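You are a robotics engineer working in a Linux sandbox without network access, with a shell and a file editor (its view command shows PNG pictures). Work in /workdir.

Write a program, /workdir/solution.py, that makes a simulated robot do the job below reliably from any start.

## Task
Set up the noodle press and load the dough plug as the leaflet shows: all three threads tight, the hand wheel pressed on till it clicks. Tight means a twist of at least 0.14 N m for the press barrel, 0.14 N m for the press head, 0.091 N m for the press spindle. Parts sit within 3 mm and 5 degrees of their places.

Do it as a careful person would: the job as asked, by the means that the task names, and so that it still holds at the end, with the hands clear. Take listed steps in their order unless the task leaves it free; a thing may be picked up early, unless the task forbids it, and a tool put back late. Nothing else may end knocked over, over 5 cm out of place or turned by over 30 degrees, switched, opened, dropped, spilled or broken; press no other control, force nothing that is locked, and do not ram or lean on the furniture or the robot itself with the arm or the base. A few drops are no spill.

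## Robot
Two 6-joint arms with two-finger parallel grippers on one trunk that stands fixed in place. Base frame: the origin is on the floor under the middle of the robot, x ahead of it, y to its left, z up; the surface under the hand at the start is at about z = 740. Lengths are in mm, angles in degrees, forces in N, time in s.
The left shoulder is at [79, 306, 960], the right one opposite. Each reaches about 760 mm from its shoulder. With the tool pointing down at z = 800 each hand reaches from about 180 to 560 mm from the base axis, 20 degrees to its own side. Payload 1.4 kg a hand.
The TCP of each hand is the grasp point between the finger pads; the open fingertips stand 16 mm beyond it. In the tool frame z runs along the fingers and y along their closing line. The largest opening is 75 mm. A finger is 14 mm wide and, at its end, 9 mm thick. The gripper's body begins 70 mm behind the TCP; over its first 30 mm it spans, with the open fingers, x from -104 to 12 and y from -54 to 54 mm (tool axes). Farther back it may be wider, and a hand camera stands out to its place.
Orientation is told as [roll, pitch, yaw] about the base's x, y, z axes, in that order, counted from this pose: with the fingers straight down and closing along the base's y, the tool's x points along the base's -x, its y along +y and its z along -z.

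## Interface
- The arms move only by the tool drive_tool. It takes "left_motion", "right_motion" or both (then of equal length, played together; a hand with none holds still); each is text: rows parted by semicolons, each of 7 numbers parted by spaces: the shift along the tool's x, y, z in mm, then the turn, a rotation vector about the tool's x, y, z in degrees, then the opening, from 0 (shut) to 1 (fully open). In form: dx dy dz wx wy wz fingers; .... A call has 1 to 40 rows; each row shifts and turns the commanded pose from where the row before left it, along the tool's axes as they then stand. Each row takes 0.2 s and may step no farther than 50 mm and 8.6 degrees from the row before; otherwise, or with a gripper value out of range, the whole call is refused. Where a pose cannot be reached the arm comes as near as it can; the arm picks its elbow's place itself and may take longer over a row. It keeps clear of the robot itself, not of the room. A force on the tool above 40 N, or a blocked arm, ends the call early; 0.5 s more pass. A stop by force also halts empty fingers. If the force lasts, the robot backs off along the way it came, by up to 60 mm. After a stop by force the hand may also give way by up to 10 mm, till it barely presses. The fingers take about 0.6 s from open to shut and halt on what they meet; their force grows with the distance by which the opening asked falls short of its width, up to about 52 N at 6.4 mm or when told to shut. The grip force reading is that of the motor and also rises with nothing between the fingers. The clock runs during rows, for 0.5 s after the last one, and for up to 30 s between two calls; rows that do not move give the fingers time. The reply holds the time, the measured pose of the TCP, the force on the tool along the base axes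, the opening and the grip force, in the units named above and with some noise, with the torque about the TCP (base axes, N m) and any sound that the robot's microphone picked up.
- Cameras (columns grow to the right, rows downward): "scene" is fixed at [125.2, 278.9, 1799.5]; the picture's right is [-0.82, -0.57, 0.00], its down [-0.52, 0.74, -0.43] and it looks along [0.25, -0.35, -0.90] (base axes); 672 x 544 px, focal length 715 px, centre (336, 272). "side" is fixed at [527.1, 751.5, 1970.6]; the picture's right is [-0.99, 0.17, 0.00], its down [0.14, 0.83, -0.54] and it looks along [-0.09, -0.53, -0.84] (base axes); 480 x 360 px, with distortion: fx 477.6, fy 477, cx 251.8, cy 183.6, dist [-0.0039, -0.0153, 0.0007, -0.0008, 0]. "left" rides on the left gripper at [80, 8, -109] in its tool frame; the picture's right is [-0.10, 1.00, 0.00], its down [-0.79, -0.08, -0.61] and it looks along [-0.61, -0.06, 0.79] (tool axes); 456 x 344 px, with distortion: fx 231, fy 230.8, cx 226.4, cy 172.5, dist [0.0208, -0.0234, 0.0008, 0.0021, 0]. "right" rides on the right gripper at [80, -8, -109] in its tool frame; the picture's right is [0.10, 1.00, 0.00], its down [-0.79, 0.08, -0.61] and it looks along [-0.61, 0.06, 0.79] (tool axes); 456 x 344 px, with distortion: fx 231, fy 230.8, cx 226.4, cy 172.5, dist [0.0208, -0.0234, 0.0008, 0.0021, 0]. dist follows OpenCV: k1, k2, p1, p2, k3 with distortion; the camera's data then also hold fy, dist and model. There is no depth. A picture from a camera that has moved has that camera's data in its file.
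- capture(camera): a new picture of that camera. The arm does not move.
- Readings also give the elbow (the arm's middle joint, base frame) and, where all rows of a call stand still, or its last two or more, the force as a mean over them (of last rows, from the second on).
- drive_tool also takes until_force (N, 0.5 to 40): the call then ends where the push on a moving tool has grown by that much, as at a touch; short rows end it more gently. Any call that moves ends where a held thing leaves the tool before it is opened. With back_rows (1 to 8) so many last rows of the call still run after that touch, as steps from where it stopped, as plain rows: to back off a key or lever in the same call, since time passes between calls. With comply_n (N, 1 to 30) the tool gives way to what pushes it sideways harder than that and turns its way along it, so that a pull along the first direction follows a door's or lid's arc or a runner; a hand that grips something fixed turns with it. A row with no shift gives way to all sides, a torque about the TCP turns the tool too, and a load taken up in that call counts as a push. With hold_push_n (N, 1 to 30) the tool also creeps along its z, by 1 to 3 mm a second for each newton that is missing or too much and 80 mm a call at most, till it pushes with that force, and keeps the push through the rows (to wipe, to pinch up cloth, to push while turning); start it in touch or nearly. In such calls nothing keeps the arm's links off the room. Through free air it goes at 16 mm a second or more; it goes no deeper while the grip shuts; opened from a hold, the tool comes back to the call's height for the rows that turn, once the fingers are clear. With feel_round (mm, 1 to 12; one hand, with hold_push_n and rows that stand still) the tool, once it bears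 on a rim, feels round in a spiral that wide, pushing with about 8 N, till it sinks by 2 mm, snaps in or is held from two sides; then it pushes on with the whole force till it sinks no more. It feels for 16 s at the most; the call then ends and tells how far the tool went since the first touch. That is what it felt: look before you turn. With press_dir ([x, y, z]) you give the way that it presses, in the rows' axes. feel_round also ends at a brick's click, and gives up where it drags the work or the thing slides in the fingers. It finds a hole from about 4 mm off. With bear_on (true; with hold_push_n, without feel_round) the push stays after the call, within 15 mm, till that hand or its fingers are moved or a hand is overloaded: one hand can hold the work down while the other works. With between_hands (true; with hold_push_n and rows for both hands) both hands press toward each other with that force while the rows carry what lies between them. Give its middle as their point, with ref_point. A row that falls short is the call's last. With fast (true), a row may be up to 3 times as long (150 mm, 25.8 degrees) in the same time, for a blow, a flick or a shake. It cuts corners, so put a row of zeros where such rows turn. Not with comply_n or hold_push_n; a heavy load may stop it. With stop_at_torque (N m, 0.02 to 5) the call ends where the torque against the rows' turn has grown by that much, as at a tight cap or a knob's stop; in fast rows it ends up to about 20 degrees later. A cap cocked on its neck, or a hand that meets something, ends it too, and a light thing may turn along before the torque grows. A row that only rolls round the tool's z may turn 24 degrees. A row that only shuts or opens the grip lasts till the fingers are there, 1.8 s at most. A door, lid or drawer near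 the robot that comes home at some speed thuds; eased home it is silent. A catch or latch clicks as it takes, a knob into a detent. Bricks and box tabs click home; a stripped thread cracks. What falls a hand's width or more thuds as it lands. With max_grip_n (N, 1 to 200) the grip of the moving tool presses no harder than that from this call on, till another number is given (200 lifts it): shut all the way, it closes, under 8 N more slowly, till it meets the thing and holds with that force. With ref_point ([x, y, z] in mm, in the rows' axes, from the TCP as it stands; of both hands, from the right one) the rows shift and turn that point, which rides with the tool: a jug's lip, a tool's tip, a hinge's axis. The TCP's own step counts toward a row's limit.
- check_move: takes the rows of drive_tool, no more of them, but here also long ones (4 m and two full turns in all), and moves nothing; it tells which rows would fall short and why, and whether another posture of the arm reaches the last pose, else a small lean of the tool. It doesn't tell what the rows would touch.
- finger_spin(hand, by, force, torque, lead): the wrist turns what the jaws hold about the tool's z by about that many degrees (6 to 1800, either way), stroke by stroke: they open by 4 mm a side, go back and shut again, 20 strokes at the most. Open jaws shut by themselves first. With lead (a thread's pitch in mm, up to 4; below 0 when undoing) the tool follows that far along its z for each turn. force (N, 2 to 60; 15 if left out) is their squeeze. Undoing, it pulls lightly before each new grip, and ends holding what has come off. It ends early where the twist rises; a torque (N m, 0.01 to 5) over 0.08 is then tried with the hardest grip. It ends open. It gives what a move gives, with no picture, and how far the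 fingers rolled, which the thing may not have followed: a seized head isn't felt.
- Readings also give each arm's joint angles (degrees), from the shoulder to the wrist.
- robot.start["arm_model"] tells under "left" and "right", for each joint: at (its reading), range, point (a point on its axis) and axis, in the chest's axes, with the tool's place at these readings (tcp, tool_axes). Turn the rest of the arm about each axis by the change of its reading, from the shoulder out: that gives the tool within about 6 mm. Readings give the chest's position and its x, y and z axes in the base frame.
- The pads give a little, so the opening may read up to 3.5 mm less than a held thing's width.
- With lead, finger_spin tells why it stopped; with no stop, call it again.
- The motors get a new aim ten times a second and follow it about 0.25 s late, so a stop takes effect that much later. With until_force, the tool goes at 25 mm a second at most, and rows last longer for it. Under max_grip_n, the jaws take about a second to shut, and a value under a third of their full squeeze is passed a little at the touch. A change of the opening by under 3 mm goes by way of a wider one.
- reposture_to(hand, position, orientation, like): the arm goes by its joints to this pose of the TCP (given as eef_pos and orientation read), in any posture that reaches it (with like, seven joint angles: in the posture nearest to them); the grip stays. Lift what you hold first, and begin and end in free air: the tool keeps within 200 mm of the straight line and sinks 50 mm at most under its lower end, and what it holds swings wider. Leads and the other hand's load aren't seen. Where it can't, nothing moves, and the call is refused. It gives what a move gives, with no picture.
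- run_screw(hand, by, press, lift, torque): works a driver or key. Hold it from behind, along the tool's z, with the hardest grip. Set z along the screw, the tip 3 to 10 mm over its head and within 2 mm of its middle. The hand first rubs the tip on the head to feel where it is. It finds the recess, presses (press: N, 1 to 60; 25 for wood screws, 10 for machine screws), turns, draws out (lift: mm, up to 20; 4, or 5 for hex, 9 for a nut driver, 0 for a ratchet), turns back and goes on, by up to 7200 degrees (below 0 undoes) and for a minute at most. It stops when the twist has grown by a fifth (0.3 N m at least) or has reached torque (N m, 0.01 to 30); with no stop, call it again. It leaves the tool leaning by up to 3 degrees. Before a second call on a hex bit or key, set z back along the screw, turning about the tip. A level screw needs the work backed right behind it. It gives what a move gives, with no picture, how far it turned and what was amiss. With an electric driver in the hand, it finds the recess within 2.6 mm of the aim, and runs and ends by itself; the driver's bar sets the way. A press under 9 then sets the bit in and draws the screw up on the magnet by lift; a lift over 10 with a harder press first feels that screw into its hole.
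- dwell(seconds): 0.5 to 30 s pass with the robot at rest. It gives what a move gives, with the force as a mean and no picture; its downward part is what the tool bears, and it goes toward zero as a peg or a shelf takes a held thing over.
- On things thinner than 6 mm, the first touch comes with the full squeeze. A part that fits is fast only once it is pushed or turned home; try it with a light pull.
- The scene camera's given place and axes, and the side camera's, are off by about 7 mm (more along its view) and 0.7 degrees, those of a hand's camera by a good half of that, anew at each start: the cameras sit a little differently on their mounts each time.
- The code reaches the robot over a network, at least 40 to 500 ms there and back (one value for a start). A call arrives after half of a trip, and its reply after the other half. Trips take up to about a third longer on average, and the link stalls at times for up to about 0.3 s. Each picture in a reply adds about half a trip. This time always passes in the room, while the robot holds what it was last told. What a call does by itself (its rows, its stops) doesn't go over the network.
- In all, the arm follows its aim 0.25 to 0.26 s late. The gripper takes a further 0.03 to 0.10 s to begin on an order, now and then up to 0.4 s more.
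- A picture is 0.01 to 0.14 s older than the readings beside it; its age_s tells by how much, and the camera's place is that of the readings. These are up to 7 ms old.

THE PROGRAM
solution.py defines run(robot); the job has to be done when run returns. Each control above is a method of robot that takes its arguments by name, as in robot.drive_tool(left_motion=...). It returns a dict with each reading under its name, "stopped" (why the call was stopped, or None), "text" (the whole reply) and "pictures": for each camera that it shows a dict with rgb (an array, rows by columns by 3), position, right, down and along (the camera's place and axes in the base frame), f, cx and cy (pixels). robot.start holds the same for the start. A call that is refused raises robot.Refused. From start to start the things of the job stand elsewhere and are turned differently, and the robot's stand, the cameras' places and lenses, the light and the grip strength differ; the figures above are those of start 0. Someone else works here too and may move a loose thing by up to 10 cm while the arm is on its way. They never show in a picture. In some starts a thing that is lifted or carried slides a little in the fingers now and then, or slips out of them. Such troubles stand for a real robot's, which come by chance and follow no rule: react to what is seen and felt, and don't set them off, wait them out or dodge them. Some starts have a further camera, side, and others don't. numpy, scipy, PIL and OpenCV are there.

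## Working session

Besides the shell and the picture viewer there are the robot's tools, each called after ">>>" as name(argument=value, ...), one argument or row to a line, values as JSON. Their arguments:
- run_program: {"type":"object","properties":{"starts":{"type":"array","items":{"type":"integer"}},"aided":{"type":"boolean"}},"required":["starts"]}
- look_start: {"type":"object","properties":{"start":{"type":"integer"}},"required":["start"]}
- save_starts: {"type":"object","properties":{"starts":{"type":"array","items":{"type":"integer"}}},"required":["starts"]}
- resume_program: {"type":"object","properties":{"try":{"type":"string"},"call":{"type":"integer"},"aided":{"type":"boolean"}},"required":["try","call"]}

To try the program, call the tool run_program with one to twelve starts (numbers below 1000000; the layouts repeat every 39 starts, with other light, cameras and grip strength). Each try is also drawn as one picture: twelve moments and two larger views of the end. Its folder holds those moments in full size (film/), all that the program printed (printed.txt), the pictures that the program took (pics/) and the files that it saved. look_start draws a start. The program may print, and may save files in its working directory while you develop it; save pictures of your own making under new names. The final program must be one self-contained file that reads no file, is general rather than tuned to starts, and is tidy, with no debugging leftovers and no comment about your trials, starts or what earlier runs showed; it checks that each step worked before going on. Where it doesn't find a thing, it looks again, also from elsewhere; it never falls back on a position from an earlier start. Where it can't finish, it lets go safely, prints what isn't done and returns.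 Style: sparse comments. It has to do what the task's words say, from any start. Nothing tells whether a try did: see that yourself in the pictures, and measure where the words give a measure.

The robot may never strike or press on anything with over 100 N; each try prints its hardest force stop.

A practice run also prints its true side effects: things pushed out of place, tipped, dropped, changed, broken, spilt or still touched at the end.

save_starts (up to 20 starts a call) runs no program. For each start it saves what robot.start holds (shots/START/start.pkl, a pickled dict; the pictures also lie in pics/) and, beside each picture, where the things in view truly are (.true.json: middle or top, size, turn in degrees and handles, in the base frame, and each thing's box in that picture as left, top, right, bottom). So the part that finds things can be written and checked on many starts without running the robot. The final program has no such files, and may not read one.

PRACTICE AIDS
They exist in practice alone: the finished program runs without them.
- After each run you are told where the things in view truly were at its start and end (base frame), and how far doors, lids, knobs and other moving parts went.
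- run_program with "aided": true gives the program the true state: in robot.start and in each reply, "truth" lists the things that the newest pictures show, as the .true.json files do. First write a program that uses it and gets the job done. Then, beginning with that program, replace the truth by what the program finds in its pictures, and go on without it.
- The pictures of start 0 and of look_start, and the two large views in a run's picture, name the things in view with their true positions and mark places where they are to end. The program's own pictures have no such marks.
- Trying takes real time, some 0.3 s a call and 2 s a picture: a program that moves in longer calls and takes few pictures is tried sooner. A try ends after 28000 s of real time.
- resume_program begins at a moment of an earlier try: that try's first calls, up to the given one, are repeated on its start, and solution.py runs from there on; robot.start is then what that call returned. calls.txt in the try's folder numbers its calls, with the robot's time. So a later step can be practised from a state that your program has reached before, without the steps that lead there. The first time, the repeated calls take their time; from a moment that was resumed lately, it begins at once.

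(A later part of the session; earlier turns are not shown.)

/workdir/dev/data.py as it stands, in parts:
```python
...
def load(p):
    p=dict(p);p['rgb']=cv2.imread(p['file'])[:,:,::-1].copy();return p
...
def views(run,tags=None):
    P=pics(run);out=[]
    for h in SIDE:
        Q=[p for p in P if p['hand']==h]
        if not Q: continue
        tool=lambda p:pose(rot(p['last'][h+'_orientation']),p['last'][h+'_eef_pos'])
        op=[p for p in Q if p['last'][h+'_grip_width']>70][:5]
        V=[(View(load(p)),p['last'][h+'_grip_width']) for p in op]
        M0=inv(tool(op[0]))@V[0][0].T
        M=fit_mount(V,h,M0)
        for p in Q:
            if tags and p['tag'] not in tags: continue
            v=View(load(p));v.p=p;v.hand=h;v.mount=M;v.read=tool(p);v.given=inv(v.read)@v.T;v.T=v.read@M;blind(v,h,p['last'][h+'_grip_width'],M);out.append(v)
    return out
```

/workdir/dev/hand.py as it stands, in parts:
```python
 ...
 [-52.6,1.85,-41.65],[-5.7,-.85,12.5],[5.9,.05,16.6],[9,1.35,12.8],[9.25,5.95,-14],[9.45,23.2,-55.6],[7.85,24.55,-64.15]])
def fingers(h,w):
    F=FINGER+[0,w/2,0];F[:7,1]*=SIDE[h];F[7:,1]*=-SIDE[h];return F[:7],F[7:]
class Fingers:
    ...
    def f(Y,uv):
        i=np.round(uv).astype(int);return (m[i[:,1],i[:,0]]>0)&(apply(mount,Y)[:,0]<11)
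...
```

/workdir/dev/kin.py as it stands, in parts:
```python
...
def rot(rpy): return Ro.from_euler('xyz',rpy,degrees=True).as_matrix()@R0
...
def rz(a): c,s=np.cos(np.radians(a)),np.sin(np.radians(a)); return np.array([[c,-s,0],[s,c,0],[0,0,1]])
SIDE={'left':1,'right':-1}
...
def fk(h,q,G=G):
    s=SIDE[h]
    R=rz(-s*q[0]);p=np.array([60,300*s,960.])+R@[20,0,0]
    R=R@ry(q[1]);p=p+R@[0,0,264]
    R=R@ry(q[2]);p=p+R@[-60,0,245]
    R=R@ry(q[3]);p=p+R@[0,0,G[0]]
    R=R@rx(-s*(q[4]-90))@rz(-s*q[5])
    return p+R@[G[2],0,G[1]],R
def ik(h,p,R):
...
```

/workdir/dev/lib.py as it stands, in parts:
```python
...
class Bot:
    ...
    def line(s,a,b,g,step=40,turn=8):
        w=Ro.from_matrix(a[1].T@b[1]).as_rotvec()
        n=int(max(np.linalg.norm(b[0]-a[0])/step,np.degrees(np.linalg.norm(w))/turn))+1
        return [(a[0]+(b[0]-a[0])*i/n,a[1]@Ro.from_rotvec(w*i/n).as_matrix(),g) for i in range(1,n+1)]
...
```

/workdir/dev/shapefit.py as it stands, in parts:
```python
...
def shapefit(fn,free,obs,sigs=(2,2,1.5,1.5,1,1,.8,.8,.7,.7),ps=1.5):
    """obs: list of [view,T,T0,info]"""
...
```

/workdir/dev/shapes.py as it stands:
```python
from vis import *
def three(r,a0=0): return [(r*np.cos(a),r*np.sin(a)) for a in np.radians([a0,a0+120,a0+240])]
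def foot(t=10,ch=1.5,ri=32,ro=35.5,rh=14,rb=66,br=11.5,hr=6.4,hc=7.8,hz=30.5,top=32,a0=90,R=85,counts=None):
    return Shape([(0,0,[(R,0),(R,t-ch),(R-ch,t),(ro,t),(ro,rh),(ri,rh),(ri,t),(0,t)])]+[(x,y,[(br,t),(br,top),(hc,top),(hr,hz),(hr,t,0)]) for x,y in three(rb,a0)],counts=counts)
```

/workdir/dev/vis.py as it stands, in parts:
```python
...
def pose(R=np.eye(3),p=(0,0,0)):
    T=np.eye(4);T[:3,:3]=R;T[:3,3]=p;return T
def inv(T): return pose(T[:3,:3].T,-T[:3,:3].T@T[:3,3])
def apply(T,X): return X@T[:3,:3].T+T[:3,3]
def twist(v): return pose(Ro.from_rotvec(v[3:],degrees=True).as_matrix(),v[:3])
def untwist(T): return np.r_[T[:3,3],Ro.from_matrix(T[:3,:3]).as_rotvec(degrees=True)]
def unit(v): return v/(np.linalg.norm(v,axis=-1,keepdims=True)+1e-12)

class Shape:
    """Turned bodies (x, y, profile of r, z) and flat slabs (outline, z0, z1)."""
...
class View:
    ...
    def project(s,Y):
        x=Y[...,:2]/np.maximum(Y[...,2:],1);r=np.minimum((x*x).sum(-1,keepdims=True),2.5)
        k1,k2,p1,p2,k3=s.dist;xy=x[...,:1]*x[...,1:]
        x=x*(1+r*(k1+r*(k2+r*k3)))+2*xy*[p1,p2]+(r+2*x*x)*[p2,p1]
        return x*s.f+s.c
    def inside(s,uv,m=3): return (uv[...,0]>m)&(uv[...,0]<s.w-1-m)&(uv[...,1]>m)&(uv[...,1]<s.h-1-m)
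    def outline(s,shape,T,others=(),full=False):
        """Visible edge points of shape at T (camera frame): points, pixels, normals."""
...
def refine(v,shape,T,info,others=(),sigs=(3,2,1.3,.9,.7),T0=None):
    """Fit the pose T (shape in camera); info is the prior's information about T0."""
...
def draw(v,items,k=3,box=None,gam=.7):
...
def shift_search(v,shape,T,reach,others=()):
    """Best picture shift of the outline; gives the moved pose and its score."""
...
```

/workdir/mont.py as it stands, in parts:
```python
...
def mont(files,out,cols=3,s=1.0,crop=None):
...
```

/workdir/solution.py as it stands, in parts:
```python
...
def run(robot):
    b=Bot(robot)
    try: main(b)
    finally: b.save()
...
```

```bash
cd /workdir; cat >> dev/shapefit.py <<'E'
def section(obs,cs,rr,zz,k=14,step=.2,prof=None):
    r=np.arange(*rr,step);z=np.arange(*zz,step);R,Z=np.meshgrid(r,z[::-1]);acc=np.zeros(R.shape);cnt=acc+1e-6
    for o in obs:
        v,T=o[:2]
        g=cv2.GaussianBlur(v.im,(0,0),.3);gx,gy=cv2.Sobel(g,-1,1,0,ksize=1)/2,cv2.Sobel(g,-1,0,1,ksize=1)/2
        for c in cs:
            for a in np.random.uniform(0,6.28)+np.arange(12)*np.pi/6:
                X=np.stack([c[0]+R*np.cos(a),c[1]+R*np.sin(a),Z],-1);Y=apply(T,X);uv=v.project(Y).astype(np.float32)
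                m=Y[len(z)//2,len(r)//2];n=unit(v.project(m+T[:3,:3]@[-np.sin(a),np.cos(a),0])-v.project(m))[::-1]*[1,-1]
                ok=v.inside(uv)&(cv2.remap(v.mask,uv,None,cv2.INTER_NEAREST)==0)
                e=np.linalg.norm(cv2.remap(gx,uv,None,cv2.INTER_CUBIC)*n[0]+cv2.remap(gy,uv,None,cv2.INTER_CUBIC)*n[1],axis=2)
                w=(150/m[2])**3
                acc+=ok*e/(e+15)*w;cnt+=ok*w
    a=acc/cnt;a=a-.8*cv2.GaussianBlur(a,(0,0),1.2/step);a=(a-a.min())/(a.max()-a.min())
    im=cv2.applyColorMap((cv2.resize(a,None,fx=k*step,fy=k*step,interpolation=cv2.INTER_CUBIC).clip(0,1)*255).astype(np.uint8),cv2.COLORMAP_INFERNO)
    P=lambda x,y:(int((x-r[0]+step/2)*k),int((z[-1]-y+step/2)*k))
    for x in range(int(np.ceil(rr[0]/2))*2,int(rr[1]),2): cv2.line(im,P(x,zz[0]),P(x,zz[0]+.7),(255,255,255));x%4 or cv2.putText(im,str(x),P(x-.6,zz[0]+1),0,.4,(255,255,255))
    for y in range(int(np.ceil(zz[0]/2))*2,int(zz[1]),2): cv2.line(im,P(rr[0],y),P(rr[0]+.7,y),(255,255,255));y%4 or cv2.putText(im,str(y),P(rr[0]+.8,y-.3),0,.4,(255,255,255))
    if prof is not None:
        for p in prof: cv2.circle(im,P(*p[:2]),3,(0,255,0),1)
    return im
E
cat > tmp/t.py <<'E'
import sys;sys.path.insert(0,'dev');sys.path.insert(0,'.')
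from shapefit import *;from mont import mont
C=pickle.load(open('tmp/cal.pkl','rb'));obs=[]
for run in('006_start1','006_start3','006_start12'):
  for v in views('runs/'+run,['cal']):
    for c in C:
        if c[0]==run and c[2]['t']==v.p['last']['t'] and np.linalg.norm(c[6][:3,3])<270: obs.append([v,c[6]])
print(len(obs))
mont([section(obs,[(0,0)],(74,94),(-5,22),k=18),section(obs,[(0,0)],(24,44),(2,26),k=18),section(obs,three(66.3,90),(1,17),(6,38),k=18)],'tmp/m.png',3)
E
time python3 tmp/t.py
```

```text
36
real	0m10.408s
user	0m9.890s
sys	0m0.688s
```

View /workdir/tmp/m.png

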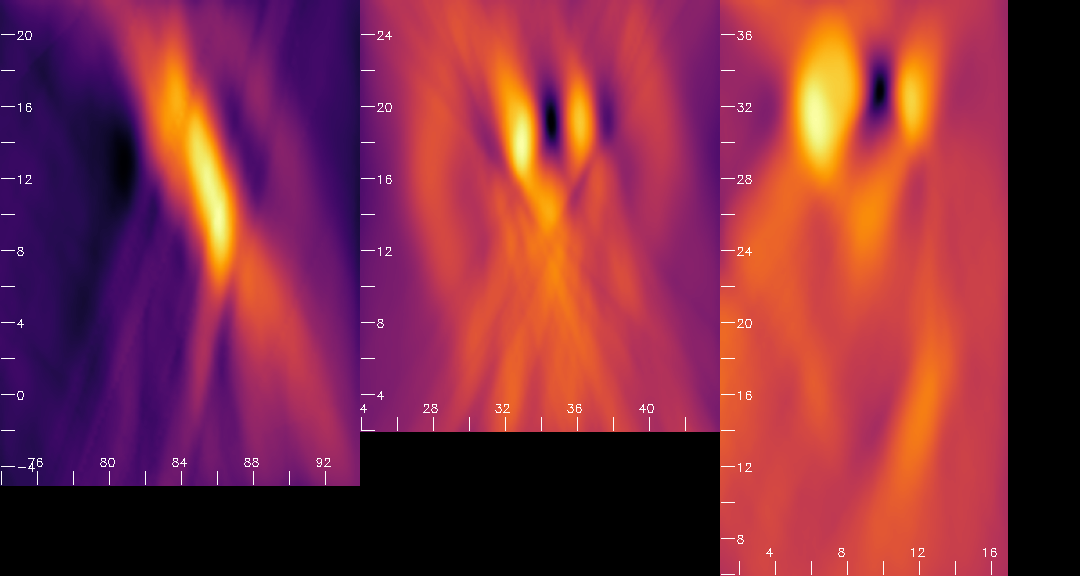

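```bash
cd /workdir; sed -i 's/def foot(.*a0=90/def foot(t=14,ch=2,ri=33,ro=36,rh=18.5,rb=66,br=11.6,hr=6.3,hc=7.9,hz=30.4,top=32,a0=90/' dev/shapes.py
cat > tmp/t.py <<'E'
import sys;sys.path.insert(0,'dev');sys.path.insert(0,'.')
from shapefit import *;from mont import mont
obs=[]
sh=foot()
for run in('006_start1','006_start3','006_start12','006_start19','007_start3','007_start10'):
  for v in views('runs/'+run,['cal','press foot']):
    t=[t for t in v.p['truth'] if t['name']=='press foot'][0]
    v.W=pose(rz(t['yaw']),[*t['centre'][:2],740]);v.run=run
    T0=inv(v.T)@v.W
    if len(v.outline(sh,T0)[0])<350: continue
    T,s=shift_search(v,sh,T0,30);T,H,q,n=refine(v,sh,T,np.eye(6)*.01,sigs=(5,4,3,2,1.3,1))
    if q>.7: obs.append([v,T,T0,np.eye(6)*.005])
near=[o for o in obs if np.linalg.norm(o[1][:3,3])<240]
print(len(obs),len(near))
sh=shapefit(foot,'t ch ri ro rh rb br hr hc hz top'.split(),near,sigs=[1,.8,.7,.6,.5,.5,.5,.5,.5,.5,.5,.5])
pickle.dump([(o[0].run,o[0].hand,o[0].p['last'],o[0].read,o[0].mount,o[0].W,*refine(o[0],sh,o[1],o[3],sigs=(1,.8,.7,.7,.7)),o[0].given) for o in obs],open('tmp/cal.pkl','wb'))
mont([section(near,[(0,0)],(74,94),(-5,22),k=18),section(near,[(0,0)],(24,44),(2,26),k=18),section(near,three(66,90),(1,17),(6,38),k=18),draw(near[-3][0],[(sh,near[-3][1])],k=4,box=700)],'tmp/m.png',4)
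E
time python3 tmp/t.py
```

```text
225 15
foot [0.81 0.37] t=13.83,ch=0.20,ri=32.98,ro=36.51,rh=17.58,rb=66.96,br=11.95,hr=6.33,hc=7.82,hz=31.06,top=32.47
real	0m53.276s
user	0m40.243s
sys	0m13.199s
```

View /workdir/tmp/m.png

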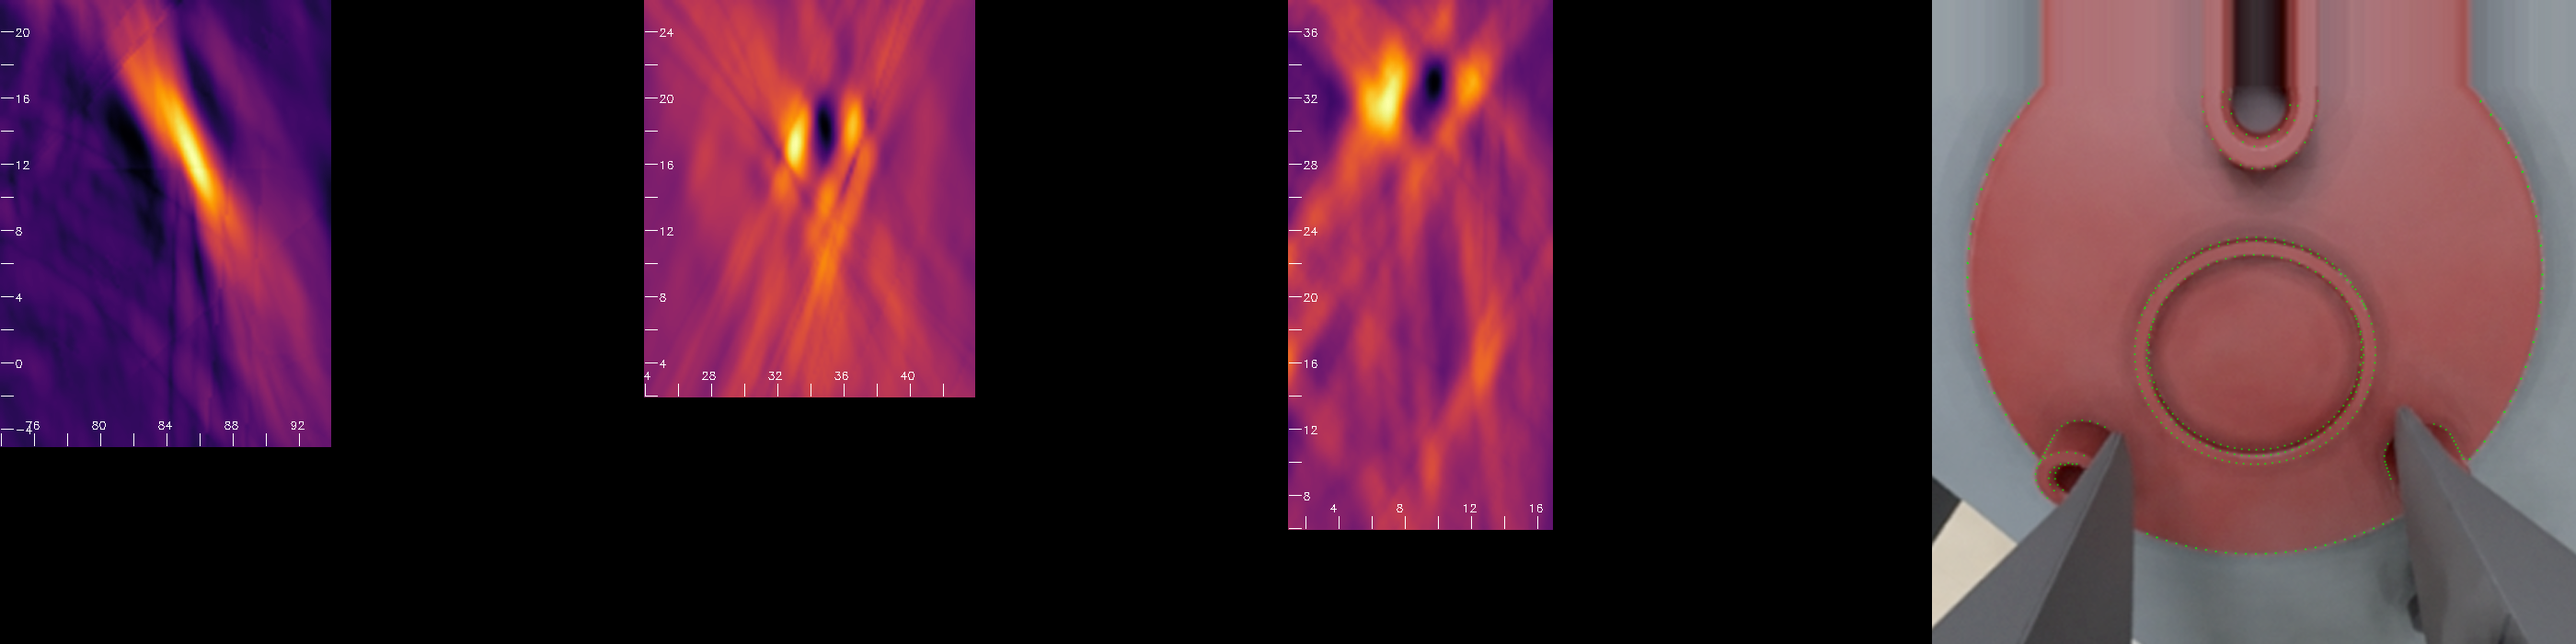

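```bash
cd /workdir; cat > tmp/err.py <<'E'
import sys;sys.path.insert(0,'dev');sys.path.insert(0,'.')
from shapefit import *
from scipy.optimize import least_squares
C=pickle.load(open('tmp/cal.pkl','rb'))
for run in('006_start1','006_start3','006_start12','006_start19'):
  for h in SIDE:
    D=[c for c in C if c[0]==run and c[1]==h and c[9]>450]
    if len(D)<8: continue
    Q=np.array([ik(h,c[3][:3,3],c[3][:3,:3]) for c in D])
    true=[c[5]@inv(c[6])@inv(c[4]) for c in D]
    E=np.array([np.r_[t[:3,3]-c[3][:3,3],Ro.from_matrix(t[:3,:3]@c[3][:3,:3].T).as_rotvec(degrees=True)] for t,c in zip(true,D)])
    dq=[ik(h,t[:3,3],t[:3,:3]) for t in true];dq=np.array([a-b for a,b in zip(dq,Q) if a is not None])
    print(run,h,len(D),'err',E.mean(0),E.std(0));print('   dq',dq.mean(0),dq.std(0),' given std',np.std([untwist(c[10]) for c in D],0))
    Et=np.array([untwist(inv(c[3])@t) for t,c in zip(true,D)]);print('   tool',Et.mean(0),Et.std(0))
    def res(x,white=True):
        out=[]
        for c,q in zip(D,Q):
            p,R=fk(h,q+x[:6]);T=inv(pose(R,p)@c[4]@twist(x[6:12]))@c[5]@twist(np.r_[x[12:15],0,0,x[15]])
            e=untwist(inv(c[6])@T)
            out.append(e if not white else np.linalg.cholesky(np.linalg.inv(np.linalg.inv(c[7])+np.diag([.3,.3,.3,.03,.03,.03]))).T@e)
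        return np.array(out)
    s=least_squares(lambda x:np.r_[res(x).ravel(),x[:6]/3,x[6:9]/1,x[9:12]/.2,x[12:]/[.4,.4,1,.4]],np.zeros(16),loss='soft_l1')
    print('   fit',s.x,'res',res(s.x,False).std(0),res(s.x).std())
E
python3 tmp/err.py
```

```text
006_start1 left 20 err [-1.39  3.6  -0.16  0.49 -0.59  3.51] [1.56 2.63 1.22 0.51 0.61 0.21]
   dq [-0.   -0.95  1.38 -0.52  1.06  3.47] [0.44 0.35 0.47 0.36 0.59 0.45]  given std [0.56 0.41 0.3  0.11 0.11 0.12]
   tool [ 2.83 -0.84 -0.29 -0.7  -0.48 -3.47] [2.96 2.36 1.63 0.46 0.74 0.22]
   fit [-0.18 -0.36  1.04 -0.43  0.89  3.41 -0.58 -0.11 -2.23 -0.47 -0.01  0.04  0.11  0.13  0.3   0.08] res [0.64 0.72 1.33 0.24 0.31 0.22] 1.3189875169534573
006_start1 right 31 err [ 0.98 -1.8   1.67 -2.19 -1.5   0.78] [3.59 3.63 1.62 0.79 0.95 0.92]
   dq [ 0.83  0.71 -1.63  1.6   2.59 -0.07] [0.56 3.11 5.43 3.32 0.64 0.94]  given std [0.66 0.68 0.24 0.11 0.1  0.08]
   tool [ 0.94 -2.51 -1.84  1.39  0.02 -0.92] [3.71 2.94 1.66 1.44 2.07 0.93]
   fit [ 0.88  0.28 -0.21  0.57  2.75  0.24 -0.84  0.79 -3.41 -0.26  0.12  0.25  0.59 -0.29  0.94 -0.09] res [1.08 1.2  0.86 0.8  0.85 0.88] 2.755314662354193
006_start3 left 23 err [-2.32 -0.32 -2.19 -0.52 -0.87 -0.76] [2.03 1.83 1.47 0.61 0.62 0.48]
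   dq [ 0.5  -1.06  2.06 -1.91  0.39 -0.31] [0.61 0.68 1.08 0.87 0.77 0.88]  given std [0.3  0.24 0.16 0.06 0.06 0.07]
   tool [ 1.03 -1.18  2.09  0.03 -0.81  0.82] [2.27 2.31 1.62 0.82 0.59 0.48]
   fit [ 0.27 -0.2   1.7  -2.02  0.18 -0.58 -0.73  1.41 -3.25 -0.35 -0.08  0.01 -0.45 -0.34 -0.1  -0.2 ] res [0.7  1.05 1.29 0.45 0.64 0.48] 1.9918555493216856
006_start3 right 32 err [ 7.27 -4.33 -1.13 -3.33 -0.48  4.57] [4.59 4.93 1.39 1.34 1.19 1.07]
   dq [ 0.12  2.42 -3.1   2.85  2.36 -4.58] [0.79 2.44 3.55 2.65 0.95 1.51]  given std [0.46 0.42 0.23 0.05 0.08 0.06]
   tool [ 0.15 -8.08  0.96  1.19  0.89 -4.69] [5.22 4.87 1.73 2.4  2.35 1.03]
   fit [-0.02  0.16  0.05  1.84  2.26 -4.22  0.3   1.44 -4.46 -0.55  0.04 -0.01 -6.48  6.43  5.39 -0.34] res [1.09 0.81 1.19 1.   1.4  1.06] 3.216617836818031
006_start12 left 20 err [ 1.12  4.59  0.92  0.39  0.56 -0.39] [1.36 1.27 0.96 0.38 0.48 0.21]
   dq [-0.57 -0.   -0.26  0.93 -0.27 -0.94] [0.38 0.56 0.97 0.7  0.54 0.38]  given std [0.28 0.29 0.2  0.11 0.06 0.1 ]
   tool [ 2.34  2.52 -1.28  0.14  0.13  0.36] [3.1  1.93 0.88 0.8  0.41 0.24]
   fit [-0.58  0.2   0.08  0.61 -0.21 -0.05  0.19  0.7  -2.95 -0.44 -0.04 -0.06 -0.3  -0.35  0.84  0.9 ] res [0.77 1.15 0.88 0.34 0.27 0.19] 1.2926094213040384
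006_start12 right 31 err [-1.7  -7.29  0.42 -0.12  1.23 -5.05] [2.35 2.86 1.31 0.53 0.68 0.18]
   dq [-1.19 -0.62  0.77  0.81 -0.62  3.93] [0.33 0.76 1.17 0.94 0.44 0.31]  given std [0.5  0.39 0.19 0.06 0.08 0.07]
   tool [ 4.45 -0.16 -0.84 -0.28  0.36  5.11] [5.22 4.6  1.62 0.98 0.69 0.19]
   fit [-1.23 -0.06  0.47  0.89 -0.63  4.45  0.22  0.98 -3.03 -0.39  0.03  0.01 -0.11  0.03  1.67 -0.56] res [0.82 0.94 1.   0.36 0.37 0.14] 1.3388044136361312
006_start19 left 20 err [-1.42 -5.79 -0.32 -0.52 -1.97 -4.95] [2.27 2.27 1.45 0.78 0.67 0.52]
   dq [ 1.04 -0.32  0.6  -1.87  0.86 -4.14] [0.37 0.82 1.54 0.98 0.59 0.75]  given std [0.29 0.25 0.3  0.06 0.07 0.05]
   tool [-0.95 -2.11  0.74  0.08 -1.49  5.12] [4.81 4.12 1.41 1.   0.55 0.5 ]
   fit [ 0.91 -0.07  0.53 -1.83  0.64 -5.05 -0.23 -0.46 -1.19 -0.4  -0.07 -0.01 -0.09 -0.01 -0.29 -0.92] res [0.65 0.76 1.11 0.33 0.35 0.47] 1.5656552909029493
006_start19 right 30 err [-0.83 -0.51  2.46 -0.27 -1.37  0.14] [1.38 1.69 1.4  0.54 0.45 0.23]
   dq [ 0.53 -1.21  0.71 -0.52  1.    0.34] [0.53 0.67 0.85 0.71 0.52 0.57]  given std [0.59 0.34 0.2  0.05 0.06 0.07]
   tool [ 0.27  0.01 -2.53  0.56 -1.04 -0.17] [1.43 1.75 1.45 0.74 0.72 0.2 ]
   fit [ 0.44 -0.49  0.36 -0.56  0.96  0.17  0.12  1.36 -2.87 -0.37 -0.04 -0.04 -0.29  1.27  1.69  0.08] res [0.75 0.84 1.15 0.42 0.42 0.22] 1.4108022505898943
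```

```bash
cd /workdir; cat > tmp/t.py <<'E'
import sys;sys.path.insert(0,'dev');sys.path.insert(0,'.')
from shapefit import *;from mont import mont
for run in('006_start1','006_start3'):
  for v in views('runs/'+run,['fingers']): print(v.hand,untwist(v.given),v.p['age_s'])
for i in range(4):
    d=pickle.load(open(f'shots/{i}/start.pkl','rb'))
    for h in SIDE: print(h,untwist(inv(pose(rot(d[h+'_orientation']),d[h+'_eef_pos']))@View(d['pictures'][h]).T))
L=pickle.load(open('runs/006_start3/log.pkl','rb'))
for l in L:
    if l['tag']=='dither': r=l['r'];print(np.array(r['right_eef_pos'])-l['cmd']['right'][0],end='')
E
time python3 tmp/t.py
```

```text
left [  80.35    8.27 -108.97  -28.51  -31.33   91.86] 0.037
left [  80.51    8.17 -108.73  -28.58  -31.39   91.84] 0.022
left [  80.51    8.17 -108.83  -28.59  -31.36   91.82] 0.038
left [  80.41    8.21 -108.83  -28.57  -31.35   91.85] 0.02
left [  80.38    8.11 -108.93  -28.57  -31.34   91.82] 0.026
right [  80.95   -7.57 -109.8   -30.67  -27.79   81.18] 0.027
right [  80.95   -7.57 -109.7   -30.66  -27.79   81.17] 0.023
right [  80.95   -7.57 -109.7   -30.66  -27.79   81.17] 0.042
right [  80.95   -7.57 -109.7   -30.67  -27.8    81.17] 0.028
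right [  80.95   -7.57 -109.7   -30.67  -27.8    81.17] 0.027
left [  80.27    7.92 -109.06  -28.49  -31.35   91.68] 0.043
left [  80.2     7.98 -109.1   -28.43  -31.32   91.69] 0.021
left [  80.24    8.07 -109.    -28.45  -31.36   91.68] 0.042
left [  80.2     7.98 -109.    -28.45  -31.35   91.68] 0.03
left [  80.2     7.98 -109.1   -28.44  -31.35   91.68] 0.042
right [  79.79   -7.32 -109.54  -30.56  -27.69   81.04] 0.037
right [  79.76   -7.23 -109.54  -30.55  -27.69   81.02] 0.025
right [  79.76   -7.23 -109.54  -30.55  -27.69   81.01] 0.013
right [  79.76   -7.23 -109.54  -30.55  -27.69   81.01] 0.024
right [  79.76   -7.23 -109.54  -30.55  -27.69   81.01] 0.035
left [  80.19    7.91 -109.3   -28.38  -31.29   91.77]
right [  79.87   -7.16 -109.85  -30.48  -27.69   81.14]
left [  80.58    8.12 -108.65  -28.59  -31.36   91.9 ]
right [  81.31   -7.87 -110.01  -30.75  -27.78   81.19]
left [  80.21    7.34 -109.27  -28.39  -31.42   91.74]
right [  79.39   -8.43 -109.81  -30.47  -27.8    81.12]
left [  79.9     7.97 -108.96  -28.42  -31.4    91.64]
right [  80.     -7.06 -109.67  -30.48  -27.72   81.03]
[ 0.49  0.36 -0.14][-0.71 -0.05 -0.04][-0.14 -0.57 -0.47][0.18 0.77 0.23][-0.23 -0.03 -0.51][-0.31 -0.59 -0.87][ 0.24 -0.68  0.49][-0.41 -0.7   0.47][-0.33 -0.77  0.11][-0.21 -0.61 -0.33]
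real	0m1.517s
user	0m1.569s
sys	0m0.127s
```

```bash
cd /workdir; python3 - <<'E'
import re
s=open('dev/data.py').read()
s=s.replace("M0=inv(tool(op[0]))@V[0][0].T","d=pickle.load(open(f\"shots/{run.split('start')[-1]}/start.pkl\",'rb'));M0=inv(pose(rot(d[h+'_orientation']),d[h+'_eef_pos']))@View(d['pictures'][h]).T")
s=s.replace("v.read=tool(p);v.given=inv(v.read)@v.T","v.read=v.T@inv(M0);v.given=M0")
open('dev/data.py','w').write(s)
E
cat > dev/shapes.py <<'E'
from vis import *
def three(r,a0=0): return [(r*np.cos(a),r*np.sin(a)) for a in np.radians([a0,a0+120,a0+240])]
def foot(t=14,tz=12,ri=32.5,ro=36,rh=17.5,rb=66,br=11.8,hr=6.25,hc=7.7,hz=30.6,top=32,a0=90,R=84.5,counts=None):
    return Shape([(0,0,[(R,0,0),(R,tz),(83,t,0),(ro,t,0),(ro,rh),(ri,rh),(ri,t,0),(0,t)])]+[(x,y,[(br,t),(br,top),(hc,top),(hr,hz),(hr,t,0)]) for x,y in three(rb,a0)],counts=counts)
E
cat > tmp/t.py <<'E'
import sys;sys.path.insert(0,'dev');sys.path.insert(0,'.')
from shapefit import *;from mont import mont
obs=[]
sh=foot()
for run in('006_start1','006_start3','006_start12','006_start19','007_start3','007_start10'):
  for v in views('runs/'+run,['cal','press foot']):
    t=[t for t in v.p['truth'] if t['name']=='press foot'][0]
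    v.W=pose(rz(t['yaw']),[*t['centre'][:2],740]);v.run=run
    T0=inv(v.T)@v.W
    if len(v.outline(sh,T0)[0])<250: continue
    best=[]
    for a in(-4,0,4):
        T,s=shift_search(v,sh,T0@pose(rz(a)),30);best.append(refine(v,sh,T,np.eye(6)*.02,sigs=(4,3,2,1.3,1,.8)))
    T,H,q,n=max(best,key=lambda b:b[2])
    if q>.7: obs.append([v,T,T0,np.eye(6)*.005])
near=[o for o in obs if np.linalg.norm(o[1][:3,3])<280]
print(len(obs),len(near))
sh=shapefit(foot,'t tz ri ro rh R br hr hc hz'.split(),near,sigs=[1,.8,.7,.6,.5,.5,.5,.5,.5,.5,.5,.5])
pickle.dump([(o[0].run,o[0].hand,o[0].p['last'],o[0].read,o[0].mount,o[0].W,*refine(o[0],sh,o[1],o[3],sigs=(1,.8,.7,.7,.7)),o[0].p['n']) for o in obs],open('tmp/cal.pkl','wb'))
E
time python3 tmp/t.py; sed -i "s/c\[9\]>450/c[9]>330 and c[8]>.8/; s/,' given std'.*\])$/)/; s/,' given std'.*,0))/)/" tmp/err.py; python3 tmp/err.py | grep -v 'dq\|tool'
```

```text
223 75
foot [0.83 0.33] t=14.34,tz=11.68,ri=32.57,ro=35.97,rh=18.18,R=85.04,br=11.66,hr=6.49,hc=6.23,hz=31.03
006_start1 left 19 err [ 0.4   1.89 -1.92  0.91 -0.2   3.49] [1.83 1.44 0.83 0.36 0.36 0.17]
   fit [-0.17  0.14  0.36  0.01  0.81  3.34 -0.1   0.96  0.04 -0.09  0.1   0.08 -0.04 -0.07  0.26  0.08] res [0.73 0.53 0.64 0.18 0.21 0.17] 0.9168744776042689
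006_start1 right 30 err [ 2.29 -1.7   0.26 -2.32 -1.1   0.41] [0.83 0.97 1.02 0.28 0.32 0.21]
   fit [ 0.37  0.44 -0.22  0.84  2.48  0.48  0.05  1.84 -2.24 -0.01  0.16  0.1   3.29 -0.54  1.06 -0.59] res [0.66 0.81 0.4  0.14 0.22 0.12] 0.8945786757307119
006_start3 left 21 err [-1.22 -2.65 -3.42  0.04 -0.61 -0.64] [1.32 1.5  1.19 0.29 0.23 0.19]
   fit [ 0.4   0.12  1.19 -1.6   0.35 -0.57 -0.11  2.8  -0.66  0.01 -0.18 -0.09 -0.24 -0.23 -0.12 -0.32] res [0.62 0.97 0.94 0.16 0.25 0.2 ] 1.2268149200549925
006_start3 right 30 err [ 7.29 -4.82 -2.42 -3.27 -0.42  4.54] [2.19 2.07 0.96 0.51 0.51 0.21]
   fit [ 0.13  0.29  0.41  1.36  2.26 -4.08  1.01  2.61 -0.58  0.04  0.03 -0.07 -5.28  6.91  1.93 -0.38] res [1.02 0.93 0.62 0.21 0.27 0.16] 1.2009519995508846
006_start12 left 19 err [ 2.76  2.49 -0.35  0.81  0.95 -0.35] [1.1  1.12 0.4  0.2  0.13 0.15]
   fit [-0.63  0.76 -0.47  0.87 -0.35 -0.03 -0.02  3.09 -1.19  0.03  0.01  0.01 -0.55 -0.6   0.41  0.92] res [0.62 0.79 0.51 0.13 0.17 0.14] 0.8985369708319797
006_start12 right 30 err [-0.18 -5.9  -1.19 -0.61  1.63 -5.06] [3.21 2.8  1.07 0.51 0.36 0.16]
   fit [-1.35  0.31  0.39  0.91 -0.64  4.69  0.89  2.58 -0.68  0.04  0.07 -0.01  0.08 -0.17  0.29 -0.87] res [0.73 0.71 0.45 0.14 0.22 0.11] 0.9051302242111181
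006_start19 left 19 err [-0.14 -8.01 -1.78 -0.12 -1.7  -4.93] [1.2  2.39 1.34 0.55 0.62 0.18]
   fit [ 0.94  0.59 -0.19 -1.52  0.7  -5.04 -0.19  2.02  0.11 -0.   -0.12 -0.04 -0.2  -0.07 -0.58 -0.86] res [0.83 0.7  0.6  0.13 0.16 0.15] 0.9859772257420581
006_start19 right 29 err [ 1.34  0.51  0.27 -0.58 -0.88  0.13] [1.17 1.66 0.54 0.29 0.19 0.2 ]
   fit [ 0.35 -0.3   0.46 -0.65  0.92  0.08  0.54  2.41  0.04  0.08  0.02 -0.04 -0.07  0.17  0.55  0.14] res [0.69 0.56 0.37 0.12 0.25 0.18] 0.8300259585767717
real	1m16.245s
user	1m1.330s
sys	0m15.065s
```

```bash
cd /workdir; cat > tmp/err2.py <<'E'
import sys;sys.path.insert(0,'dev');sys.path.insert(0,'.')
from shapefit import *
from scipy.optimize import least_squares
C=pickle.load(open('tmp/cal.pkl','rb'))
for run in('006_start1','006_start3','006_start12','006_start19'):
  L=pickle.load(open(f'runs/{run}/log.pkl','rb'))
  for h in SIDE:
    D=[c for c in C if c[0]==run and c[1]==h and c[9]>330 and c[8]>.8]
    Q=np.array([ik(h,c[3][:3,3],c[3][:3,:3]) for c in D])
    S=[]
    for c in D:
        n=c[10];a,b=L[n-4]['cmd'][h],L[n-2]['cmd'][h]
        w=Ro.from_matrix(b[1].T@a[1]).as_rotvec();qa=ik(h,b[0]+(a[0]-b[0])*.1,b[1]@Ro.from_rotvec(w*.1).as_matrix())
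        S.append(np.tanh((ik(h,*b)-qa)/.3))
    Wh=[np.linalg.cholesky(np.linalg.inv(np.linalg.inv(c[7])+np.diag([.1,.1,.1,.01,.01,.01]))).T for c in D]
    def res(x,white=True):
        out=[]
        for c,q,sg,W in zip(D,Q,S,Wh):
            m3=np.sin(np.radians(q[1]+q[2]-14));m2=np.sin(np.radians(q[1]));m4=np.sin(np.radians(q[1]+q[2]+q[3]))
            dq=x[:6]+x[18:24]*sg;dq[1]+=x[24]*(m2-.6)+x[25]*(m3-1);dq[2]+=x[26]*(m3-1);dq[3]+=x[27]*m4
            p,R=fk(h,q+dq);T=inv(pose(R,p)@c[4]@twist(x[6:12]))@c[5]@twist(x[12:18])
            e=untwist(inv(c[6])@T)
            out.append(e if not white else W@e)
        return np.array(out)
    print(run,h)
    for name,bl,sag in(('base',1e-3,1e-3),('back',.5,1e-3),('sag',1e-3,2),('both',.5,2)):
        pr=np.r_[[3]*6,[2]*3,[.2]*3,[8]*3,[.5]*3,[bl]*6,[sag]*4]
        s=least_squares(lambda x:np.r_[res(x*pr).ravel(),x],np.zeros(28),loss='soft_l1');x=s.x*pr
        print('  ',name,round(res(x).std(),2),res(x,False).std(0),(x[:18] if name=='base' else x[18:] if name=='both' else ''))
E
python3 tmp/err2.py
```

```text
006_start1 left
   base 1.18 [0.63 0.33 0.53 0.18 0.24 0.17] [-0.35  1.26  0.21  0.11  0.21  3.15 -0.15  2.55 -1.84 -0.15  0.14  0.09 -0.82 -4.24 -4.09 -1.19  0.13  0.04]
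   back 0.88 [0.29 0.31 0.51 0.17 0.23 0.13] 
   sag 1.12 [0.62 0.32 0.49 0.18 0.21 0.17] 
   both 0.8 [0.27 0.29 0.47 0.17 0.21 0.13] [-0.09 -0.01  0.02  0.   -0.1  -0.04  0.63  1.04  0.88  0.54]
006_start1 right
   base 1.06 [0.43 0.52 0.4  0.14 0.25 0.12] [ 0.78  1.04 -0.25  1.25  2.29  0.38  0.04  4.44 -5.18 -0.09  0.17  0.12  5.07 -6.59  1.29 -0.7  -0.66 -0.07]
   back 0.72 [0.27 0.29 0.35 0.14 0.23 0.08] 
   sag 1.04 [0.42 0.51 0.37 0.14 0.27 0.12] 
   both 0.71 [0.28 0.28 0.34 0.14 0.21 0.08] [-0.14 -0.02 -0.    0.   -0.03  0.02 -0.01  0.03 -0.13  0.36]
006_start3 left
   base 1.12 [0.42 0.64 0.35 0.13 0.25 0.15] [-0.17  0.94  0.28 -1.39 -0.73 -0.71  0.37  3.7  -2.36 -0.05 -0.18 -0.13 -3.03 -0.09  0.07  1.12  0.69  0.04]
   back 0.87 [0.29 0.47 0.31 0.13 0.24 0.13] 
   sag 1.11 [0.42 0.63 0.36 0.13 0.25 0.15] 
   both 0.85 [0.26 0.45 0.31 0.14 0.24 0.13] [-0.07 -0.03 -0.02 -0.02 -0.08 -0.06  0.39 -0.11  0.03  0.38]
006_start3 right
   base 1.12 [0.52 0.46 0.46 0.24 0.3  0.14] [ 0.31  1.3   0.42  1.74  1.66 -4.27  0.83  6.35 -4.43 -0.04  0.   -0.03 -6.96 14.46  1.91  1.5   0.52 -0.06]
   back 0.92 [0.44 0.32 0.44 0.22 0.28 0.13] 
   sag 1.06 [0.48 0.47 0.46 0.21 0.3  0.15] 
   both 0.84 [0.37 0.28 0.42 0.21 0.27 0.13] [-0.13 -0.02  0.01 -0.02 -0.04 -0.    0.22  0.55  0.42  0.99]
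006_start12 left
   base 1.12 [0.45 0.6  0.44 0.13 0.18 0.14] [ 0.11  0.77 -0.41  1.31 -0.66 -0.05 -0.08  4.88 -3.66 -0.04  0.04  0.03  1.   -8.33  3.12 -0.52  0.12  0.16]
   back 0.86 [0.27 0.45 0.4  0.14 0.16 0.1 ] 
   sag 1.06 [0.45 0.54 0.42 0.13 0.17 0.14] 
   both 0.85 [0.28 0.46 0.4  0.14 0.16 0.1 ] [-0.08 -0.01 -0.01 -0.03 -0.08 -0.03  0.07  0.73  0.97  0.25]
006_start12 right
   base 1.04 [0.49 0.49 0.3  0.13 0.27 0.11] [-0.75  1.03  0.31  1.13 -1.11  4.52  1.02  4.58 -2.72 -0.02  0.02  0.01 -2.02 -7.25 -0.76 -0.97 -0.2  -0.12]
   back 0.76 [0.33 0.31 0.28 0.14 0.23 0.11] 
   sag 0.99 [0.49 0.45 0.27 0.14 0.25 0.11] 
   both 0.73 [0.32 0.27 0.24 0.14 0.22 0.11] [-0.13 -0.    0.   -0.01 -0.04  0.01  0.24  0.13  0.1   0.7 ]
006_start19 left
   base 1.1 [0.49 0.51 0.38 0.16 0.13 0.13] [  0.05   2.     0.34  -2.    -0.13  -5.05   0.01   2.81  -0.66   0.01  -0.11  -0.06  -7.23  -0.46 -13.86  -1.54   0.69  -0.09]
   back 0.72 [0.32 0.32 0.31 0.11 0.14 0.1 ] 
   sag 1.04 [0.47 0.52 0.23 0.14 0.16 0.13] 
   both 0.65 [0.26 0.32 0.2  0.1  0.15 0.1 ] [-0.1  -0.03 -0.   -0.03 -0.04  0.01  0.77  0.8   0.07  0.07]
006_start19 right
   base 1.19 [0.65 0.47 0.34 0.11 0.26 0.18] [ 0.15  0.18  0.11 -0.4   0.82 -0.01  0.69  3.3  -0.96  0.06 -0.01 -0.03  0.69 -0.09  1.06 -0.39 -0.12  0.01]
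   back 0.83 [0.38 0.34 0.29 0.12 0.23 0.13] 
   sag 1.13 [0.68 0.38 0.26 0.13 0.26 0.18] 
   both 0.8 [0.38 0.31 0.25 0.13 0.24 0.13] [-0.15 -0.01 -0.01  0.01 -0.04 -0.02  0.22 -0.42  1.13  0.26]
```

```bash
cd /workdir; python3 - <<'E'
s=open('dev/hand.py').read()
s=s.replace("def fingers(","FINGER+=[-1.2,0,-.6]\ndef fingers(",1)
open('dev/hand.py','w').write(s)
E
cat > dev/calib.py <<'E'
from hand import *
SPREAD=np.array([1,1,1,2,2,4, 6,6,4,.7,.7,.4, .6,.6,.6,.12,.12,.12, .6,.6,.6])
def true_tool(h,q,x):
    m2,m3,m4=np.sin(np.radians(np.cumsum(q[1:4])-[0,14,0]))
    d=x[:6]+[0,(.3+x[18])*(m2-.6)+(.3+x[19])*(m3-1),(.3+x[19])*(m3-1),(.4+x[20])*m4,0,0]
    p,R=fk(h,q+d);c=pose(p=[350,50*SIDE[h],800])
    return c@twist(x[6:12])@inv(c)@pose(R,p)
def true_cam(h,q,x,mount): return true_tool(h,q,x)@mount@twist(x[12:18])
def adjust(h,mount,obs,x,fixed=None):
    """obs: (q,key,W,T,H); W start pose of thing key."""
    keys={};W=[]
    for o in obs:
        if o[1] not in keys: keys[o[1]]=len(W);W.append(o[2])
    y=np.zeros((len(W),3));pr=np.r_[1/SPREAD**2,np.tile([4,4,4] if fixed else [1e-3,1e-3,1e-3],len(W))]
    N=np.diag([.3,.3,.3,.02,.02,.02]);x=x.copy()
    for it in range(6):
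        A=np.diag(pr);g=-pr*np.r_[x,y.ravel()];chi=[]
        for q,k,_,T,H in obs:
            i=keys[k];f=lambda z:untwist(inv(T)@inv(true_cam(h,q,z[:21],mount))@W[i]@twist([z[21],z[22],0,0,0,z[23]]))
            z=np.r_[x,y[i]];e=f(z);J=np.stack([(f(z+.01*d)-e)*100 for d in np.eye(24)],1)
            He=H@np.linalg.inv(np.eye(6)+N@H);c=e@He@e;chi.append(c);He=He/(1+c/(12 if it>1 else 200))
            idx=np.r_[0:21,21+3*i:24+3*i];A[np.ix_(idx,idx)]+=J.T@He@J;g[idx]-=J.T@He@e
        d=np.linalg.solve(A,g);x+=d[:21];y+=d[21:].reshape(-1,3)
    return x,np.array(chi)
E
cat >> dev/shapes.py <<'E'
def spindle(rs=5,z0=26,z1=42,rp=4.5,zp=50,rt=3,R=13,counts=None):
    return Shape([(0,0,[(rs,0),(rs,z0,0),(R,z0),(R,z1),(rp,z1),(rp,zp,0),(rt,55),(0,55)])],counts=counts)
def wheel(rm=25,a=2,z0=15,z1=25,rh=10,a0=0,counts=None):
    t=np.arange(48)*np.pi/24;r=rm+a*np.cos(6*(t-np.radians(a0)))
    return Shape([(0,0,[(rh,0,0),(rh,z0,0)])],[(np.c_[r*np.cos(t),r*np.sin(t)],z0,z1,True)],counts=counts)
def head(R=29,z1=24,rb=11,hc=7,hr=5,hz=32,counts=None):
    return Shape([(0,0,[(R,0),(R,z1),(rb,z1),(rb,34),(hc,34),(hr,hz),(hr,20,0)])],counts=counts)
def piston(R=21,z1=10,rs=8,zt=29.5,counts=None):
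    return Shape([(0,0,[(R,0),(R,z1),(rs,z1),(rs,zt),(0,30)])],counts=counts)
def barrel(R=29,z1=12,ro=25,ri=22,zt=77,counts=None):
    return Shape([(0,0,[(R,0),(R,z1),(ro,z1),(ro,zt),(ri,zt),(ri,5,0)])],counts=counts)
def cradle(R=29,z1=8,ro=25,ri=21.5,zl=8,rl=17,wa=8,za=8,re=12,ze=8,hr=4.5,rb=66,zt=17,a0=0,counts=None):
    arms=[(np.array([[R-1,-wa],[rb-9,-wa],[rb-9,wa],[R-1,wa]])@rz(a+a0)[:2,:2].T,0,za,False) for a in(0,120,240)]
    return Shape([(0,0,[(R,0),(R,z1),(ro,z1,0),(ro,zt),(ri,zt),(ri,zl,0),(rl,zl),(rl,0,0)])]+[(x,y,[(re,0),(re,ze),(hr,ze),(hr,0,0)]) for x,y in three(rb,a0)],arms,counts=counts)
def dish(R=44.5,zt=28,rb=31,ri=26,zi=4,counts=None):
    return Shape([(0,0,[(rb,0),(R,zt),(ri,zi),(0,zi)])],counts=counts)
def leg(R=6,z1=76,rp=4,zp=83,rt=2,counts=None):
    return Shape([(0,0,[(R,0),(R,z1),(rp,z1,0),(rp,zp,0),(rt,89),(0,89)])],counts=counts)
def plug(R=19,z0=2,z1=36,rt=15,counts=None):
    return Shape([(0,0,[(17,0,0),(R,z0),(R,z1),(rt,40),(0,40)])],counts=counts)
def die(R=21,z0=1,z1=17,rh=12,a0=0,counts=None):
    return Shape([(0,0,[(20,0,0),(R,z0),(R,z1),(20,18,0),(0,18)])],counts=counts)
def rack(L=100,W=30,counts=None):
    return Shape([(x,0,[(7,26),(6.5,20,0)]) for x in(-75,-25,25,75)],[([(-L,-W),(L,-W),(L,W),(-L,W)],0,26,True)],counts=counts)
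FN={'press foot':foot,'press spindle':spindle,'hand wheel':wheel,'press head':head,'piston':piston,'press barrel':barrel,'press cradle':cradle,'noodle dish':dish,'press leg':leg,'dough plug':plug,'noodle die':die,'pin rack':rack}
E
sed -i 's/def foot(.*counts=None):/def foot(t=14,tz=12,ri=32.5,ro=36,rh=18,rb=66,br=11.7,hr=6.3,hc=7.8,hz=30.6,top=32,a0=90,R=85,counts=None):/; s/(hc,top),(hr,hz),(hr,t,0)/(hc,top,0),(hr,hz),(hr,t,0)/' dev/shapes.py
cat > tmp/t.py <<'E'
import sys;sys.path.insert(0,'dev');sys.path.insert(0,'.')
from shapefit import *;from calib import *
sh=foot();X={};out=[]
for st in(1,3,12,19):
  V=views(f'runs/006_start{st}',['cal'])
  for h in SIDE:
    obs=[]
    for v in V:
        if v.hand!=h: continue
        t=[t for t in v.p['truth'] if t['name']=='press foot'][0]
        W=pose(rz(t['yaw']),[*t['centre'][:2],740]);T0=inv(v.T)@W
        if len(v.outline(sh,T0)[0])<200: continue
        best=[]
        for a in(-4,0,4):
            T,s=shift_search(v,sh,T0@pose(rz(a)),30);best.append(refine(v,sh,T,np.eye(6)*.02,sigs=(4,3,2,1.3,1,.8)))
        T,H,q,n=max(best,key=lambda b:b[2])
        if q>.75: obs.append((ik(h,v.read[:3,3],v.read[:3,:3]),0,W,T,H));M=v.mount
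    x,chi=adjust(h,M,obs,np.zeros(21),True);print(st,h,len(obs),x,np.median(chi).round(1),chi.max().round());X[st,h]=(x,M)
pickle.dump(X,open('tmp/X.pkl','wb'))
E
time python3 tmp/t.py
```

```text
1 left 22 [-0.28 -0.16  0.86  0.14  0.13  3.23  3.84 -0.81 -0.83  0.24 -0.74 -0.01 -0.1   0.12 -0.57 -0.13  0.1   0.08  0.22  0.07  0.05] 3.1 11.0
1 right 34 [ 0.54  0.05  0.05  1.13  2.17  0.32  4.45  3.46 -1.09 -0.07 -0.47  0.09  0.13 -0.27 -1.21 -0.06  0.14  0.1   0.06 -0.38  0.36] 4.1 364.0
3 left 23 [-0.25 -0.12  0.93 -1.33 -0.75 -0.89 -0.48  0.99  0.18  0.92 -0.95  0.03 -0.13  0.3  -0.44 -0.11 -0.15 -0.1   0.08 -0.09  0.06] 3.1 10.0
3 right 33 [ 0.1   0.3   0.64  1.7   1.68 -4.19 11.09  6.22 -0.28 -0.11 -0.98  0.09  0.51  0.77 -0.6  -0.11  0.05 -0.02 -0.08 -0.    0.61] 4.2 438.0
12 left 23 [-0.22 -0.    0.14  1.18 -0.74 -0.25  6.85 -0.65 -1.58  0.11 -0.42 -0.08 -0.19  0.6  -0.55 -0.07  0.02  0.04 -0.03  0.17  0.24] 2.8 14.0
12 right 33 [-0.67  0.2   0.44  1.26 -1.03  4.69  5.91 -2.57  0.16 -0.11 -0.62  0.07  0.75  0.67 -0.12 -0.03  0.06 -0.02  0.   -0.35  0.47] 2.7 443.0
19 left 21 [ 0.23 -0.05  0.74 -1.59 -0.02 -5.05 -1.22 -4.96  1.61  0.1  -0.85  0.1  -0.25  0.19  0.   -0.07 -0.08 -0.03  0.45  0.05 -0.01] 3.0 9.0
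19 right 34 [ 0.14 -0.02  0.21 -0.36  0.83  0.05 -0.13  0.92 -0.38  0.06 -0.28 -0.    0.63  0.66 -0.31 -0.01  0.01 -0.06 -0.1  -0.14  0.12] 3.3 42.0
real	1m21.862s
user	1m16.337s
sys	0m5.391s
```

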